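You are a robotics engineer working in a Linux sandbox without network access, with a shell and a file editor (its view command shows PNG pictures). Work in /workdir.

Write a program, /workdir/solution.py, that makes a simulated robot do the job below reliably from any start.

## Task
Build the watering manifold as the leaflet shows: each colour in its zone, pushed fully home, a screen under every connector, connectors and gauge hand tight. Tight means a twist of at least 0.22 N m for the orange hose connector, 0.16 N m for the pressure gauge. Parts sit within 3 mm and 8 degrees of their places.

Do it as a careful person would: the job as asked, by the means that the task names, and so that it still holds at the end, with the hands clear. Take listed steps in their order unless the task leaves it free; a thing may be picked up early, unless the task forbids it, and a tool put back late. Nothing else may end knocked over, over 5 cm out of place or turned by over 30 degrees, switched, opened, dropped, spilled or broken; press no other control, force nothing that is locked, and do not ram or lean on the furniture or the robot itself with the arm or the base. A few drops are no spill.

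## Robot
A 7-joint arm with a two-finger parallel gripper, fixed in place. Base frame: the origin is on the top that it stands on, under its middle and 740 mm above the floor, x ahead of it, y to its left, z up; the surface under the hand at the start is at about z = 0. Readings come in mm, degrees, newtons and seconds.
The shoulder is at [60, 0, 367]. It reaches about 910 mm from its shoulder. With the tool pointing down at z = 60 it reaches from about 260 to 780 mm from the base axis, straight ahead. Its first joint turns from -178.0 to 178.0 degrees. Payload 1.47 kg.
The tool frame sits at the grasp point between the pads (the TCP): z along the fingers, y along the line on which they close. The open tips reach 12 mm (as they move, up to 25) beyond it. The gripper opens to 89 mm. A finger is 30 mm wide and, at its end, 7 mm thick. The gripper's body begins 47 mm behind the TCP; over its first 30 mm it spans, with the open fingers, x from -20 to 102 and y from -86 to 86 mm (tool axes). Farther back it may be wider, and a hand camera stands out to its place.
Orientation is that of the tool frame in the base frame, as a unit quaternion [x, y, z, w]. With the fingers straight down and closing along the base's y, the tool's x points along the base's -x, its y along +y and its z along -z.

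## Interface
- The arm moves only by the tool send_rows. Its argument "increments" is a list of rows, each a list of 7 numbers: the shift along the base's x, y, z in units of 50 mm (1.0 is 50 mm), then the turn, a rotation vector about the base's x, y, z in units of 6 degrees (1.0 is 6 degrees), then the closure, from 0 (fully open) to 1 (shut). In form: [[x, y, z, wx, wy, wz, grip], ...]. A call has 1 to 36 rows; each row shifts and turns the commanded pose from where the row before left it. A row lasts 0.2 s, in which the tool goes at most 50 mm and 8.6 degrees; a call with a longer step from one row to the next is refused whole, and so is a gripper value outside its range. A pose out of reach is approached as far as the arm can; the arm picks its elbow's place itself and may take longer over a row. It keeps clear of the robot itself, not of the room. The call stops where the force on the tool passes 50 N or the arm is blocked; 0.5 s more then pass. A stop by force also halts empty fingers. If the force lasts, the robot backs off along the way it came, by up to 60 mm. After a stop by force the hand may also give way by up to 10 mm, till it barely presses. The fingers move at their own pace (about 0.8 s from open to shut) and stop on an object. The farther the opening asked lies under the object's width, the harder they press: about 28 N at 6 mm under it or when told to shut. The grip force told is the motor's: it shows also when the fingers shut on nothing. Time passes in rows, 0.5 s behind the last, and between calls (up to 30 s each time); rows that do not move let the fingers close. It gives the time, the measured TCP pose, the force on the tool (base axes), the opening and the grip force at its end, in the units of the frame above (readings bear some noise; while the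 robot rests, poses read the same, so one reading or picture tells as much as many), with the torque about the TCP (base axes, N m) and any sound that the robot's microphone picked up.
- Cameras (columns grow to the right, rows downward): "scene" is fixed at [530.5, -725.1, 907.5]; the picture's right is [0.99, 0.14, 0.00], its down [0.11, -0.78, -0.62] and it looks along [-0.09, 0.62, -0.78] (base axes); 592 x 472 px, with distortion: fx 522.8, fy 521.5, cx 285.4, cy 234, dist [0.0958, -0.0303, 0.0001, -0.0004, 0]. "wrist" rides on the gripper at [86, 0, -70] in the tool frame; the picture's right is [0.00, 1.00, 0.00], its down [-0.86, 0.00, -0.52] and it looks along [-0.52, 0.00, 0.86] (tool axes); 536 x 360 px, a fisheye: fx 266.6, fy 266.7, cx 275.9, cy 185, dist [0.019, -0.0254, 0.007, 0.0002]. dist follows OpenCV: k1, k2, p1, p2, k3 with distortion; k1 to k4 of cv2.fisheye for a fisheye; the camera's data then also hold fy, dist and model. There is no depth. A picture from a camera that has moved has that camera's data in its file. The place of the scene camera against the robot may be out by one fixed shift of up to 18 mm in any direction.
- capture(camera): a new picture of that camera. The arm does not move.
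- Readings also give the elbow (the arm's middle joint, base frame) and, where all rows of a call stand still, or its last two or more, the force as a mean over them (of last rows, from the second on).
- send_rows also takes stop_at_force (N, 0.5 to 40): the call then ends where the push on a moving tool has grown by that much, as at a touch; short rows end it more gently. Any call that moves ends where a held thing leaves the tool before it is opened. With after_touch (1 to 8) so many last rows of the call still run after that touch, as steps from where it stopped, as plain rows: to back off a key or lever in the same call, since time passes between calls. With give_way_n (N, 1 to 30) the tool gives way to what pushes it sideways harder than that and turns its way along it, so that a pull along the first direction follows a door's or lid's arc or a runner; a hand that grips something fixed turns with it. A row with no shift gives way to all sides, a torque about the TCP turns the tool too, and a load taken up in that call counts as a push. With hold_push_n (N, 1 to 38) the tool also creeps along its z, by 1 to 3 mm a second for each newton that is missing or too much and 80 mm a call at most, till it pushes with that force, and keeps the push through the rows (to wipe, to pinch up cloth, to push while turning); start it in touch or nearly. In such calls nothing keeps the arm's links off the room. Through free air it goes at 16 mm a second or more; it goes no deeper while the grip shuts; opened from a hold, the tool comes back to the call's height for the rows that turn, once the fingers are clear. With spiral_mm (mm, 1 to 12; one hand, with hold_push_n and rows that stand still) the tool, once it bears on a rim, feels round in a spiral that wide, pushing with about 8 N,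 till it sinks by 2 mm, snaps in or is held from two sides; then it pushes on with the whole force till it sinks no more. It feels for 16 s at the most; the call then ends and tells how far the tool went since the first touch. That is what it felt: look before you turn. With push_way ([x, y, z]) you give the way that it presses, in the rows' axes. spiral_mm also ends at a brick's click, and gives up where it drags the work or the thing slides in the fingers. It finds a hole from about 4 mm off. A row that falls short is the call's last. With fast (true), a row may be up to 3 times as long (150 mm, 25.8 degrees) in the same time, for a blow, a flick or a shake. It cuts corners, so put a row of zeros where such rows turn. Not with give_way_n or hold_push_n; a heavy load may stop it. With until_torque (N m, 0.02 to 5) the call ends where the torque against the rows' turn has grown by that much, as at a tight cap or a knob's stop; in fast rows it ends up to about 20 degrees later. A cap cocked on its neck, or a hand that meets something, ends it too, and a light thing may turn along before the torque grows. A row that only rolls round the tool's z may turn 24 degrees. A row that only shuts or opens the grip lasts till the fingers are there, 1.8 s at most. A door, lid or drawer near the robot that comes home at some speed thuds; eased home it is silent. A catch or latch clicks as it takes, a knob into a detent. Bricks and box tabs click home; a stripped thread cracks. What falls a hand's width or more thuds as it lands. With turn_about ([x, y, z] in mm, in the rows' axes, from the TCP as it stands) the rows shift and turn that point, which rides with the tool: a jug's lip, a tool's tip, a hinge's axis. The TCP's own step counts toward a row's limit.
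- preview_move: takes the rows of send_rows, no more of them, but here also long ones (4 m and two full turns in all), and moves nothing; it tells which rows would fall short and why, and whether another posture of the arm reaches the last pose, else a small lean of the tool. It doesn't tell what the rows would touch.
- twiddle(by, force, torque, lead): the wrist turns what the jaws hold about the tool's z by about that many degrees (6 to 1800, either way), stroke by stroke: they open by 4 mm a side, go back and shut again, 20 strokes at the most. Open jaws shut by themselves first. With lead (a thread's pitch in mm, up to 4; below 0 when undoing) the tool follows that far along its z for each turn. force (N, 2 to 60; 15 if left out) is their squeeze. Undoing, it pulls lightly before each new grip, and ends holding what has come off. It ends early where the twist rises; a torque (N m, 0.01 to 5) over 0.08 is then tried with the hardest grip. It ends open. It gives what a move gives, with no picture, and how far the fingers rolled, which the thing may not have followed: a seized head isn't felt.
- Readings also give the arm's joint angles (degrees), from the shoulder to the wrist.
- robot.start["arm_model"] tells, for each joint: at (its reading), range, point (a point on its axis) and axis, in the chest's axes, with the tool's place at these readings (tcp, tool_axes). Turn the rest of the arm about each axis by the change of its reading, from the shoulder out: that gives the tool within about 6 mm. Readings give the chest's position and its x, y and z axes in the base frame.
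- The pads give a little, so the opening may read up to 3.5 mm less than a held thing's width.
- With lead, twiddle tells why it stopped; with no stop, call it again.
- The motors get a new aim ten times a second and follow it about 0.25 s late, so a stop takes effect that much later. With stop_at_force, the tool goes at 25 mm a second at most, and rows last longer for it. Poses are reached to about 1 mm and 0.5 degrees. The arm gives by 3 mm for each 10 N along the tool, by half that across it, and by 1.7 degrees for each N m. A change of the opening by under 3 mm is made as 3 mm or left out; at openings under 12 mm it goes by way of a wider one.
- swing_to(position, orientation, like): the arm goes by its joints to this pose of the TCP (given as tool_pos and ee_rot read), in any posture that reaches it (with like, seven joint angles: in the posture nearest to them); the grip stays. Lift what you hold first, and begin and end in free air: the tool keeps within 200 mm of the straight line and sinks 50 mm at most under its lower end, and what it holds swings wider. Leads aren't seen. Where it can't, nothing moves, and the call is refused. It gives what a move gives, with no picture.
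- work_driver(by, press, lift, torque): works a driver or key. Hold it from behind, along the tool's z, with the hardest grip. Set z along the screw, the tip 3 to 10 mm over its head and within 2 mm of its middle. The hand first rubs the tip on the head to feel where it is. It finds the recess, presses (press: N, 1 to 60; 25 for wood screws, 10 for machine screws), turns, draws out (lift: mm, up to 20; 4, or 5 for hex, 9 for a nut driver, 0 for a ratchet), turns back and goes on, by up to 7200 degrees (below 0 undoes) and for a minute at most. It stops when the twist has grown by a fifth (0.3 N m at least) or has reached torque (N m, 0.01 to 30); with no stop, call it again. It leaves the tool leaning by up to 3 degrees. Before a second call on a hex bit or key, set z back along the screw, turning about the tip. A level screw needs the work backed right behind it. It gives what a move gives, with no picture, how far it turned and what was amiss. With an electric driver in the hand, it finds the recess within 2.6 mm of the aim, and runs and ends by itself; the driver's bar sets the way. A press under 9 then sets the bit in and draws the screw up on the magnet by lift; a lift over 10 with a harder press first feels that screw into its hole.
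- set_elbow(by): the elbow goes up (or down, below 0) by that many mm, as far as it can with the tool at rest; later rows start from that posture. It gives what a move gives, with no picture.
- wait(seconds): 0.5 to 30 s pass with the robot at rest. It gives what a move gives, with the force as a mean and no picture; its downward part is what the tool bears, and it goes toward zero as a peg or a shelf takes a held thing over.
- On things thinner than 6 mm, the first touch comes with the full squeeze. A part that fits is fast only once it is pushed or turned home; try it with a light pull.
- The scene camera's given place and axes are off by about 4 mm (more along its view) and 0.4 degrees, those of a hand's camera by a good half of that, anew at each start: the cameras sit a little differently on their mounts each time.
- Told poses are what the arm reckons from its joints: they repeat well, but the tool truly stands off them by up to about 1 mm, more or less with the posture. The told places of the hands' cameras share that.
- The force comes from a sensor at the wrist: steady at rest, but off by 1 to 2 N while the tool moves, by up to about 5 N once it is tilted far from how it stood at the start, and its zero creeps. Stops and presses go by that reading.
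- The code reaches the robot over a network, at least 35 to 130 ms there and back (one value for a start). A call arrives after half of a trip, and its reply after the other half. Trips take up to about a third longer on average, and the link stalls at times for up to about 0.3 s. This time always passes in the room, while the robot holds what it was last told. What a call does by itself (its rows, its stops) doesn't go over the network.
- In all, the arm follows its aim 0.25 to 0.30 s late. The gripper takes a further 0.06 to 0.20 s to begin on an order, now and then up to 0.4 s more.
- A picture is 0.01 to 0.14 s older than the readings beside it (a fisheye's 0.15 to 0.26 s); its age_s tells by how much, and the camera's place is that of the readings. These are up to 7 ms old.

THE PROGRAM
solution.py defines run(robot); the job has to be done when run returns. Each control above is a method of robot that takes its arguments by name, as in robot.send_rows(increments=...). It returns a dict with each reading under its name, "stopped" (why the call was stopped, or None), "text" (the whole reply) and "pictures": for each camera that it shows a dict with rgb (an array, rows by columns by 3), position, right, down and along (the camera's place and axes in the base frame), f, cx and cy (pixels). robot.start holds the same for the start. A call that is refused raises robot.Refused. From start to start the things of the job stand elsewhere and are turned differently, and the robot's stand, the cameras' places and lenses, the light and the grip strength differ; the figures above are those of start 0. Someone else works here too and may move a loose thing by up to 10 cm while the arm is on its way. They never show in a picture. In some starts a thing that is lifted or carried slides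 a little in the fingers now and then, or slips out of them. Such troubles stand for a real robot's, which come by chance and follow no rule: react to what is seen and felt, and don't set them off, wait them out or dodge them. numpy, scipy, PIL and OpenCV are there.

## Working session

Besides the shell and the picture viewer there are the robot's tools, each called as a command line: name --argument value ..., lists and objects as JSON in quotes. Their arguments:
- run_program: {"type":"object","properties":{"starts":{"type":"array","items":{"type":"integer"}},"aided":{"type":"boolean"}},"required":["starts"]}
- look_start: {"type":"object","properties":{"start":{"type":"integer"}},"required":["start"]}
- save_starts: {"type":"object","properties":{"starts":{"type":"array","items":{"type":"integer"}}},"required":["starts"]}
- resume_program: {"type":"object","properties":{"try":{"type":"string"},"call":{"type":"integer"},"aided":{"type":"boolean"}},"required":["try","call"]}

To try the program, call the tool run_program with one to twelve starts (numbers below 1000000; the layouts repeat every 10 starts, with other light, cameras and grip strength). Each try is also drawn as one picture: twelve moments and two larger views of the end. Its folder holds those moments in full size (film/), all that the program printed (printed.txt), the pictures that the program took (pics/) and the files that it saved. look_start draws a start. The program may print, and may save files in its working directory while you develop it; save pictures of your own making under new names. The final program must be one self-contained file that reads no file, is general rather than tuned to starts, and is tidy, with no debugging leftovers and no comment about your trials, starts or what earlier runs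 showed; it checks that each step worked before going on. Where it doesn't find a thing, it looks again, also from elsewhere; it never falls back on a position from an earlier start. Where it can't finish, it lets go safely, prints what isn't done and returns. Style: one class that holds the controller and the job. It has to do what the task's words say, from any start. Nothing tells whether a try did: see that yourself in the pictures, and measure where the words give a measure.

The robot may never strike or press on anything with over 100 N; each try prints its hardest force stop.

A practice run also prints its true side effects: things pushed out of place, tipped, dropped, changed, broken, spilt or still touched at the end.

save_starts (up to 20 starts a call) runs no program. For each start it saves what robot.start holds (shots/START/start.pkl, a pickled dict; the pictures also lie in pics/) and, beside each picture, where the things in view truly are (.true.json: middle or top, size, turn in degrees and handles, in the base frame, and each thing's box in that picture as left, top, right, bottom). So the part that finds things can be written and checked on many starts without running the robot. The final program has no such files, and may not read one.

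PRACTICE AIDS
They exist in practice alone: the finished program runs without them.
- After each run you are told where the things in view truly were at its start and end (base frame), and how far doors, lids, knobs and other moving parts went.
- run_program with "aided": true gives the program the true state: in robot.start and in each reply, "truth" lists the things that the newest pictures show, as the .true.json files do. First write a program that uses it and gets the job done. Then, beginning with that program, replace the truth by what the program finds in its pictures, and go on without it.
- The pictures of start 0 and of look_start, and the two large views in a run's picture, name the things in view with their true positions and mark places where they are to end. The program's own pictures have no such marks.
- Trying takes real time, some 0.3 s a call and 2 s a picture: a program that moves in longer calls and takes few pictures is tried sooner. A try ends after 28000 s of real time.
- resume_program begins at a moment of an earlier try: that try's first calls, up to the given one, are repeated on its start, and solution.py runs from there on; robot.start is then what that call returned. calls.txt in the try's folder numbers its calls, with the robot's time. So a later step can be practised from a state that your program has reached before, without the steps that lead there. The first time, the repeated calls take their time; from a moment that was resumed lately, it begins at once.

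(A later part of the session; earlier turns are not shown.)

```bash
cd /workdir; wc -l src/*.py dev/*.py dev/*.sh; cat src/00_head.py src/05_const.py src/08_init.py src/10_arm.py src/20_move.py
```

```text
    79 src/00_head.py
    34 src/05_const.py
    15 src/08_init.py
   128 src/10_arm.py
   206 src/20_move.py
   107 src/25_shapes.py
   215 src/30_see.py
    93 src/40_find.py
   144 src/45_survey.py
   247 src/50_hold.py
   186 src/60_fit.py
    61 src/70_job.py
    41 dev/base0.py
    22 dev/col.py
    29 dev/geo.py
    10 dev/kin0.py
    13 dev/leaf.py
     9 dev/m1.py
    13 dev/m2.py
    13 dev/m3.py
    11 dev/mont.py
    69 dev/off.py
    26 dev/t1.py
    16 dev/t10.py
    30 dev/t11.py
    50 dev/t12.py
    15 dev/t13.py
    22 dev/t14.py
     6 dev/t15.py
    19 dev/t16.py
    11 dev/t17.py
    10 dev/t18.py
    11 dev/t19.py
    44 dev/t2.py
    16 dev/t20.py
     9 dev/t21.py
    16 dev/t22.py
    11 dev/t23.py
    10 dev/t24.py
    16 dev/t25.py
    19 dev/t26.py
    20 dev/t27.py
    11 dev/t3.py
     7 dev/t4.py
    11 dev/t5.py
    20 dev/t6.py
    14 dev/t7.py
     8 dev/t8.py
    11 dev/t9.py
    34 dev/x_carve.py
    35 dev/x_collect.py
    74 dev/x_common.py
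    68 dev/x_log.py
    10 dev/x_r.py
    15 dev/x_t.py
     2 dev/last.sh
     3 dev/lg.sh
     2 dev/mk.sh
     2 dev/xt.sh
  2449 total
"""Builds the three-zone watering manifold: gauge and risers, valves, screens, connectors.

Lengths are in mm and angles in degrees. A pose is a 4 x 4 matrix in the base frame.
A part's own z axis runs from its lower end to its upper end, as it is to be fitted;
a valve's x axis points to its handle. The manifold's frame lies on the table under
its middle: x from zone 1 to the gauge, y away from the labels, z up.
"""
from types import SimpleNamespace

import cv2
import numpy as np
from scipy.optimize import least_squares
from scipy.sparse.csgraph import dijkstra
from scipy.spatial.transform import Rotation

X, Y, Z = np.eye(3)


def unit(v):
    v = np.asarray(v, float)
    return v / np.maximum(np.linalg.norm(v, axis=-1, keepdims=True), 1e-9)


def shift(x=0.0, y=0.0, z=0.0):
    """The pose of a shift; arrays give arrays of poses, here and below."""
    place = np.stack(np.broadcast_arrays(x, y, z), -1)
    pose = np.zeros(place.shape[:-1] + (4, 4)) + np.eye(4)
    pose[..., :3, 3] = place
    return pose


def turn(axis, degrees=1.0):
    spin = np.asarray(axis, float) * np.asarray(degrees, float)[..., None]
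    pose = np.zeros(spin.shape[:-1] + (4, 4)) + np.eye(4)
    pose[..., :3, :3] = Rotation.from_rotvec(spin.reshape(-1, 3), degrees=True).as_matrix().reshape(spin.shape + (3,))
    return pose


def moved(pose, centre, twists):
    """A pose after shifts, and turns about a centre, given as (..., 6)."""
    twists = np.asarray(twists, float)
    return shift(*np.moveaxis(centre + twists[..., :3], -1, 0)) @ turn(twists[..., 3:]) @ shift(*-centre) @ pose


def apply(pose, points):
    points = np.asarray(points, float)
    return points @ np.swapaxes(pose[..., :3, :3], -1, -2) + (pose[..., :3, 3] if points.ndim == 1 else pose[..., None, :3, 3])


def inverse(pose):
    return np.linalg.inv(pose)


def angle(a, b):
    return np.degrees(np.arccos(np.clip(np.sum(unit(a) * unit(b), axis=-1), -1, 1)))


def heading(v):
    return np.degrees(np.arctan2(v[1], v[0]))


def wrap(degrees):
    return (degrees + 180) % 360 - 180


def grid(*ranges):
    """All combinations of the values, as one flat array for each range."""
    return [a.ravel() for a in np.meshgrid(*ranges, indexing="ij")]


def hand(place, azimuth, lean=0.0):
    """Tool pose at a place: fingers down, or leaning to point along the azimuth, the camera behind them."""
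    return shift(*place) @ turn(Z, azimuth) @ turn(Y, 180 - np.asarray(lean))


class Setback(Exception):
    """A step did not work out; it may be tried again."""


class Builder:
    """The controller and the job."""

    FULL_GAP = 88.8
    # Balls that enclose the arm's links with all joints at zero: link, centre from the chest, radius.
    ARM_BALLS = [(1, 60, 0, -90, 60), (1, 60, 0, -10, 62),
                 (2, 60, 70, 10, 65), (2, 60, 65, 100, 65), (2, 60, 30, 180, 70), (3, 80, 5, 260, 65),
                 (4, 112, 20, 293, 60), (4, 112, -70, 293, 62), (4, 45, -70, 365, 65), (4, 35, 0, 385, 58),
                 (4, 35, 0, 445, 54), (5, 35, -5, 495, 52), (5, 35, -60, 565, 42), (5, 35, -48, 635, 52),
                 (5, 35, 15, 635, 52), (6, -41, 0, 632, 52), (6, -41, 0, 685, 46)]
    # The same for the gripper's body and its camera, in the tool frame.
    HAND_BALLS = [(0, 0, -170, 46), (0, -12, -135, 41), (0, 12, -135, 41), (2, -22, -100, 37), (2, 22, -100, 37),
                  (4, -32, -66, 26), (4, 0, -66, 26), (4, 32, -66, 26), (-36, 0, -88, 24), (-36, 0, -104, 24),
                  (92, 0, -76, 24), (66, 0, -96, 13), (48, 0, -110, 13)]

    PORTS = (-120, -40, 40, 120)  # x of the three zones and of the gauge's port
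    RIM = 72.0  # height of their mouths
    LABEL_Y, LABEL_Z = -36.0, 15.2
    LEAFLET_LEAN = 26.8
    BENCH = ((-240, 50), (-240, -200), (0, -210), (210, -200), (210, 50), (0, 60))  # spots to look at
    RISERS = {"white": 62, "grey": 76, "purple": 90}  # with their lengths, in the order of the zones
    # How far each part goes into what is under it: when home, while in the fingers, and at the least before it is let go or turned.
    FITS = {"riser": SimpleNamespace(home=19, held=17, least=11), "valve": SimpleNamespace(home=19, held=15, least=10),
            "screen": SimpleNamespace(home=15.8, held=8, least=5), "connector": SimpleNamespace(home=12.7, held=10, least=3),
            "gauge": SimpleNamespace(home=10.5, held=8, least=1.2)}
    # The parts that are screwed on: the twist that counts as tight, and the most turns that it can take to seat them.
    THREADS = {"gauge": SimpleNamespace(tight=0.16, turns=7), "connector": SimpleNamespace(tight=0.22, turns=4)}
    VALVES = ("red", "blue", "green")
    # Strong colours: hue, its tolerance and least strength, in the plane of log(R/G) and log(B/G).
    HUES = {"red": (-10, 22, 0.4), "orange": (-53, 16, 0.52), "green": (-144, 30, 0.28),
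            "blue": (132, 25, 0.33), "purple": (57, 28, 0.22)}
    COLOURS = (*HUES, "white", "grey", "black", "dark", "wood", None)
    CHANNELS = np.array([[0.2, 0.2, 0.2], [1, -1, 0], [0.5, 0.5, -1]], np.float32).T  # lightness and two contrasts of colour

    def __init__(self, robot):
        self.robot, self.random = robot, np.random.default_rng(0)
        self.learn_arm()
        self.learn_shapes()
        self.loose, self.fitted = [], []
        self.held = self.in_hand = self.width = None  # the part in the fingers, its pose in the tool frame, its width
        self.retreat = None  # where the hand draws back to, while it is among things
        self.tops = {}  # for risers that have been tried the wrong way up: where their upper ends point
        self.heard = ""
        self.note(robot.start)
        self.aim, self.closure = self.pose.copy(), float(np.clip(1 - self.gap / self.FULL_GAP, 0, 1))
        self.camera = inverse(self.pose) @ self.view(robot.start["pictures"]["wrist"]).told
        self.mount = np.eye(4)  # how the hand's camera truly sits, against its told place
        self.manifold = self.leaflet = None

    # ---------------------------------------------------------------- the arm's geometry

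    def learn_arm(self):
        """Takes the joints' axes, and the tool's pose, back to where all joints read zero."""
        model = self.robot.start["arm_model"]
        chest = shift(*self.robot.start["chest position"])
        points, axes = apply(chest, model["point"]), unit(model["axis"])
        tool = shift(*apply(chest, model["tcp"]))
        tool[:3, :3] = Rotation.from_matrix(np.array(model["tool_axes"]).T).as_matrix()
        for j in range(6, -1, -1):
            undo = shift(*points[j]) @ turn(axes[j], -model["at"][j]) @ shift(*-points[j])
            points[j:], axes[j:], tool = apply(undo, points[j:]), axes[j:] @ undo[:3, :3].T, undo @ tool
        self.joint_points, self.joint_axes, self.tool_at_zero = points, axes, tool
        self.low, self.high = np.array(model["range"], float).T
        balls = np.array(self.ARM_BALLS, float)
        self.ball_link, self.ball_radius = balls[:, 0].astype(int) - 1, balls[:, 4]
        self.ball_centre = apply(chest, balls[:, 1:4])

    def links(self, joints):
        """For postures (n, 7): how each link has moved (n, 7, 4, 4), and the tool's poses."""
        a = np.radians(joints)[:, :, None, None]
        cross = np.cross(np.eye(3), self.joint_axes[:, None, :])
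        moves = np.zeros((len(joints), 7, 4, 4))
        moves[..., :3, :3] = np.eye(3) + np.sin(a) * cross + (1 - np.cos(a)) * (cross @ cross)
        moves[..., :3, 3] = self.joint_points - (moves[..., :3, :3] @ self.joint_points[..., None])[..., 0]
        moves[..., 3, 3] = 1
        for j in range(1, 7):
            moves[:, j] = moves[:, j - 1] @ moves[:, j]
        return moves, moves[:, 6] @ self.tool_at_zero

    def jacobian(self, moves, tools):
        """The tool's shift (in units of 300 mm) and turn for a turn of each joint."""
        axes = (moves[..., :3, :3] @ self.joint_axes[..., None])[..., 0]
        points = (moves[..., :3, :3] @ self.joint_points[..., None])[..., 0] + moves[..., :3, 3]
        return np.concatenate([np.cross(axes, tools[:, None, :3, 3] - points) / 300, axes], 2).transpose(0, 2, 1)

    def solve(self, poses, seeds, steps=40, settle=True):
        """Postures near the seeds that reach the poses, and which of them do."""
        joints = np.array(seeds, float)
        middle, half = (self.low + self.high) / 2, (self.high - self.low) / 2
        for step in range(steps + 1):
            moves, tools = self.links(joints)
            error = np.hstack([(poses[:, :3, 3] - tools[:, :3, 3]) / 300,
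                               Rotation.from_matrix(poses[:, :3, :3] @ tools[:, :3, :3].transpose(0, 2, 1)).as_rotvec()])
            if step == steps:
                return joints, np.abs(error).max(1) < 1e-3
            jac = self.jacobian(moves, tools)
            drift = -0.25 * ((joints - middle) / half) ** 7 * (settle and step < steps - 6)
            error = error / np.maximum(1, 2 * np.linalg.norm(error, axis=1, keepdims=True))
            wanted = error[..., None] - jac @ drift[..., None]
            change = jac.transpose(0, 2, 1) @ np.linalg.solve(jac @ jac.transpose(0, 2, 1) + 1e-3 * np.eye(6), wanted)
            change = np.degrees(change[..., 0] + drift)
            change /= np.maximum(1, np.abs(change).max(1, keepdims=True) / 30)
            joints = np.clip(joints + change, self.low + 2, self.high - 2)

    def spare_reach(self, tools):
        """How much longer the arm is than it has to be for each pose of the tool."""
        shoulder, elbow, wrist = self.joint_points[[1, 3, 5]]
        aside, _, behind = apply(inverse(self.tool_at_zero), wrist)
        x, y, z = np.moveaxis(((shoulder - tools[..., None, :3, 3]) @ tools[..., :3, :3])[..., 0, :], -1, 0)
        return np.linalg.norm(elbow - shoulder) + np.linalg.norm(wrist - elbow) - np.hypot(np.hypot(x, y) - abs(aside), z - behind)

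    @staticmethod
    def tip(gap):
        """How far the fingertips reach beyond the TCP at an opening."""
        return np.sqrt(55 ** 2 - (gap / 2 - 9) ** 2) - 29.9

    def finger_balls(self, gap):
        """Balls that fill the two fingers and their knuckles, in the tool frame."""
        tip, side = self.tip(gap), gap / 2
        balls = [(x, side + r, tip - back, r) for back, r in ((3.5, 3.5), (11, 4), (20, 4.5), (30, 5.5))
                 for x in np.linspace(r - 15, 15 - r, 4)]
        balls += [(x, side + out, tip - 1, 1) for x in (-14, 14) for out in (1, 6)]
        balls += [(x, side + out, tip - back, 11) for out, back in ((14, 44), (27, 60)) for x in (-5, 5)]
        balls += [(0, (side + 61) / 2 + 8, (tip - 152) / 2, 16)]
        balls = np.array(balls, float)
        return np.vstack([balls, balls * [1, -1, 1, 1]])

    @staticmethod
    def solid(pose, half, radius=0.0):
        """A box about a pose, widened by a radius around its z axis: so also a cylinder."""
        return np.r_[inverse(pose)[:3].ravel(), half, radius]

    @staticmethod
    def distance(centres, radii, solids, most=60.0):
        """Least distance, up to a most, of sets of balls (n, m, 3) from the solids, for each set."""
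        def gaps(points, solid):
            place = solid[:12].reshape(3, 4)
            out = np.abs(place[:, :3] @ points + place[:, 3:]) - solid[12:15, None]
            wide = np.hypot(np.maximum(out[0], 0), np.maximum(out[1], 0)) + np.minimum(np.maximum(out[0], out[1]), 0)
            wide -= solid[15]
            return np.hypot(np.maximum(wide, 0), np.maximum(out[2], 0)) + np.minimum(np.maximum(wide, out[2]), 0)

        centres, nearest = centres.astype(np.float32), np.full(len(centres), most)
        middles = centres.mean(1)
        spans = (np.linalg.norm(centres - middles[:, None], axis=2) + radii).max(1)
        for solid in np.asarray(solids, np.float32):
            near = gaps(middles.T, solid) - spans < nearest
            if near.any():
                apart = gaps(centres[near].reshape(-1, 3).T, solid).reshape(near.sum(), -1) - radii
                nearest[near] = np.minimum(nearest[near], apart.min(1))
        return nearest

    def hand_room(self, poses, balls, solids, most=60.0):
        """Least distance from the solids of balls that ride with the tool, at each pose."""
        groups = np.sign(balls[:, 1]) * (balls[:, 3] < 12) * (1 + (balls[:, 3] > 6))
        rooms = [self.distance(apply(poses.reshape(-1, 4, 4), balls[groups == k, :3]), balls[groups == k, 3], solids, most)
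                 for k in np.unique(groups)]
        return np.min(rooms, 0).reshape(poses.shape[:-2])

    def arm_balls(self, joints):
        """The centres of the arm's balls, and the tool's pose, in each posture."""
        moves, tools = self.links(joints)
        moves = moves[:, self.ball_link]
        return (moves[..., :3, :3] @ self.ball_centre[..., None])[..., 0] + moves[..., :3, 3], tools

    def arm_room(self, joints, solids):
        """Least distance of the arm from the solids and from itself, in each posture."""
        arm, tools = self.arm_balls(joints)
        room = self.distance(arm[:, 3:], self.ball_radius[3:], solids)
        body = np.array(self.HAND_BALLS + [(0, -50, -30, 30), (0, 50, -30, 30)], float)
        centres = apply(tools, body[:, :3])
        for far, radii, near in ((centres, body[:, 3], slice(0, 12)), (arm[:, 12:], self.ball_radius[12:], slice(0, 5))):
            apart = np.linalg.norm(far[:, :, None] - arm[:, None, near], axis=3) - radii[:, None] - self.ball_radius[near]
            room = np.minimum(room, apart.min((1, 2)) + 10)
        return room


    # ---------------------------------------------------------------- moving

    def note(self, reply):
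        """Keeps the readings of a reply."""
        self.reply = reply
        self.pose = shift(*reply["tool_pos"])
        self.pose[:3, :3] = Rotation.from_quat(reply["ee_rot"]).as_matrix()
        self.joints = np.array(reply["joint angles"], float)
        self.force = np.array(reply["contact_force"], float)
        self.twist = reply["torque"][2]
        self.gap = reply["finger_gap"]
        self.heard += str(reply.get("heard", ""))
        if self.held is not None and (self.gap < 4 or "left the tool" in str(reply["stopped"])):
            kind, self.held, self.aim = self.held.kind, None, self.pose.copy()
            raise Setback(f"the {kind} slipped out of the fingers")
        return reply

    def send(self, rows, **options):
        """Sends rows of (shift in mm, turn in degrees); tells why they were stopped, if they were."""
        rows = np.asarray(rows, float).reshape(-1, 6)
        for first in range(0, len(rows), 36):
            part = rows[first:first + 36]
            increments = [[*(row[:3] / 50).tolist(), *(row[3:] / 6).tolist(), self.closure] for row in part]
            reply = self.note(self.robot.send_rows(increments=increments, **options))
            for row in part:
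                place = self.aim[:3, 3] + row[:3]
                self.aim = turn(row[3:]) @ self.aim
                self.aim[:3, 3] = place
            if reply["stopped"] or options.keys() - {"stop_at_force"} or np.abs(self.aim - self.pose).max() > 4:
                self.aim = self.pose.copy()
            if reply["stopped"]:
                return reply["stopped"]
        return None

    @staticmethod
    def between(start, end):
        """The shift and turn from one pose to another."""
        spin = Rotation.from_matrix(end[:3, :3] @ start[:3, :3].T).as_rotvec(degrees=True)
        return np.r_[end[:3, 3] - start[:3, 3], spin]

    def line(self, *poses, step=35.0, **options):
        """Straight moves through the poses."""
        rows, last = [], self.aim
        for pose in poses:
            change = self.between(last, pose)
            count = int(max(np.linalg.norm(change[:3]) / step, np.linalg.norm(change[3:]) / min(7.5, step))) + 1
            rows += [change / count] * count
            last = pose
        return self.send(rows, **options)

    def glide(self, *poses, step=35.0):
        """Straight moves through free air."""
        stopped = self.line(*poses, step=step)
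        if stopped:
            raise Setback(stopped)

    def trim(self, pose):
        """Takes up what the arm is left short of a pose that it was sent to."""
        for _ in range(2):
            change = self.between(self.pose, pose)
            if np.linalg.norm(change[:3]) < 0.45 and np.linalg.norm(change[3:]) < 0.35:
                break
            self.send([np.clip(change, -4, 4)])
        self.aim = pose

    def open_to(self, gap):
        closure = float(np.clip(1 - gap / self.FULL_GAP, 0, 1))
        if closure != self.closure:
            self.closure = closure
            self.send(np.zeros((3, 6)))

    def riding(self, gap=None):
        """Balls for all that rides with the tool: body, fingers and the held part."""
        balls = [self.HAND_BALLS, self.finger_balls(self.gap if gap is None else gap)]
        if self.held is not None and gap is None:
            balls.append(self.part_balls(self.held.kind, self.in_hand))
        return np.vstack(balls)

    def follow(self, joints, ways):
        """The postures (n, m, 7) that the arm goes through along ways of poses (n, m, 4, 4), and which work."""
        track, good = [], np.ones(len(joints), bool)
        for k in range(ways.shape[1]):
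            ahead, reached = self.solve(ways[:, k], joints, steps=6, settle=False)
            good &= reached & (np.abs(ahead - joints).max(1) < 25)
            joints = ahead
            track.append(joints)
        return np.stack(track, 1), good

    def strain(self, joints):
        """How awkward postures are: near the joints' limits, near a singularity, or twisted."""
        margin = np.minimum(joints - self.low, self.high - joints)
        least = np.linalg.svd(self.jacobian(*self.links(joints)), compute_uv=False)[:, -1]
        return ((np.maximum(0, 30 - margin) / 12) ** 2).sum(1) + (np.maximum(0, 0.25 - least) / 0.09) ** 2 \
            + (joints[:, 2] / 80) ** 2 + (joints[:, 4] / 130) ** 4 + (np.minimum(0, joints[:, 1] + 30) / 40) ** 2

    def choose(self, ways, costs, start=None, count=40):
        """Of ways (n, m, 4, 4) that suit the hand, the one that suits the arm best: cost, index, first posture."""
        start = self.joints if start is None else start
        solids, best = self.solids(), None
        order = np.argsort(costs)
        order = order[np.isfinite(np.asarray(costs)[order])]
        for first in range(0, min(len(order), 12 * count), count):
            if best is not None and best[0] < costs[order[first]] + 2.5:
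                break
            index = np.repeat(order[first:first + count], 12)
            wrist = ways[index, 0, :3, 3] - 250 * ways[index, 0, :3, 2] - self.joint_points[0]
            seeds = self.random.normal([0, 10, 0, 115, 0, 45, 0], [10, 20, 30, 20, 55, 45, 90], (len(index), 7))
            seeds[:, 0] += heading(wrist.T) - 0.7 * seeds[:, 2]
            seeds[::12] = start
            joints, good = self.solve(ways[index, 0], np.clip(seeds, self.low + 15, self.high - 15))
            index, joints = index[good], joints[good]
            if not len(index):
                continue
            track, good = self.follow(joints, ways[index])
            flat = track.reshape(-1, 7)
            room = self.arm_room(flat, solids).reshape(len(index), -1).min(1)
            total = np.asarray(costs)[index] + self.strain(flat).reshape(len(index), -1).max(1) \
                + (np.maximum(0, 50 - room) / 20) ** 2 + np.linalg.norm(joints - start, axis=1) / 200
            total[~good | (room < 10)] = np.inf
            k = np.argmin(total)
            if np.isfinite(total[k]) and (best is None or total[k] < best[0]):
                best = total[k], index[k], joints[k]
        return best

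    def go(self, ways, costs):
        """Swings to the start of the best of the ways, and returns that way."""
        best = self.choose(ways, costs)
        if best is None:
            raise Setback("the arm cannot get there")
        self.travel(best[2])
        return ways[best[1]]

    def route(self, goal):
        """Postures to swing through on the way to a goal, clear of all that is known."""
        solids, balls = self.solids(), self.riding()

        def room(joints):
            return np.minimum(self.arm_room(joints, solids), self.hand_room(self.links(joints)[1], balls, solids))

        ends = np.array([self.joints, goal])
        end_room, end_tools = room(ends), self.links(ends)[1]

        def clear(a, b):
            joints = a + np.linspace(0, 1, int(np.abs(b - a).max() / 3) + 3)[:, None] * (b - a)
            away = np.abs(joints[:, None] - ends).max(2)
            return np.all(room(joints) >= np.minimum(40, (end_room - 3 + 0.5 * away).min(1)))

        if clear(*ends):
            return [goal]
        lifted = np.array([shift(z=z) @ tool for z in (60, 130, 220) for tool in end_tools])
        lifted = self.solve(lifted, np.tile(ends, (3, 1)), steps=15)[0]
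        for spread in (15, 30, 55):
            picks = self.random.integers(0, 3, (2, 70))
            mix = self.random.random((70, 1))
            nodes = mix * lifted[2 * picks[0]] + (1 - mix) * lifted[2 * picks[1] + 1]
            nodes[20:] += self.random.normal(0, spread, (50, 7))
            nodes = np.clip(nodes, self.low + 22, self.high - 22)
            nodes = np.vstack([ends, lifted, nodes[(room(nodes) > 50) & (self.strain(nodes) < 8)]])
            cost = np.linalg.norm(nodes[:, None] - nodes, axis=2) + 30
            checked = {}
            for _ in range(400):
                length, before = dijkstra(cost, indices=1, return_predecessors=True)
                if not np.isfinite(length[0]):
                    break
                path = [0]
                while path[-1] != 1:
                    path.append(before[path[-1]])
                for a, b in zip(path, path[1:]):
                    if (a, b) not in checked:
                        checked[a, b] = checked[b, a] = clear(nodes[a], nodes[b])
                    if not checked[a, b]:
                        cost[a, b] = cost[b, a] = 0
                        break
                else:
                    return list(nodes[path[1:]])
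        raise Setback("no clear way for the arm")

    def travel(self, goal):
        """Swings the arm to a posture, and plans anew if it ends up in another one."""
        for _ in range(5):
            if all(self.swing_in_legs(posture) for posture in self.route(goal)):
                return
        raise Setback("the arm does not take the planned posture")

    def swing_in_legs(self, posture, depth=0):
        """Goes straight in the joints, in legs over which the tool neither bows out nor sinks far."""
        start, share = self.joints, np.linspace(0, 1, 9)[:, None]
        path = self.links(start + share * (posture - start))[1][:, :3, 3]
        bow = np.linalg.norm(path - path[0] - share * (path[-1] - path[0]), axis=1).max()
        sink = min(path[0, 2], path[-1, 2]) - path[:, 2].min()
        if np.abs(posture - start).max() < 110 and bow < 120 and sink < 25:
            try:
                return self.swing(posture)
            except self.robot.Refused:
                pass
        return depth < 4 and all(self.swing_in_legs(part, depth + 1) for part in ((start + posture) / 2, posture))

    def swing(self, posture):
        tool = self.links(posture[None])[1][0]
        reply = self.note(self.robot.swing_to(position=tool[:3, 3].tolist(), like=posture.tolist(),
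                                              orientation=Rotation.from_matrix(tool[:3, :3]).as_quat().tolist()))
        self.aim = self.pose.copy() if reply["stopped"] else tool
        if reply["stopped"]:
            raise Setback(reply["stopped"])
        return np.abs(self.joints - posture).max() < 20
```

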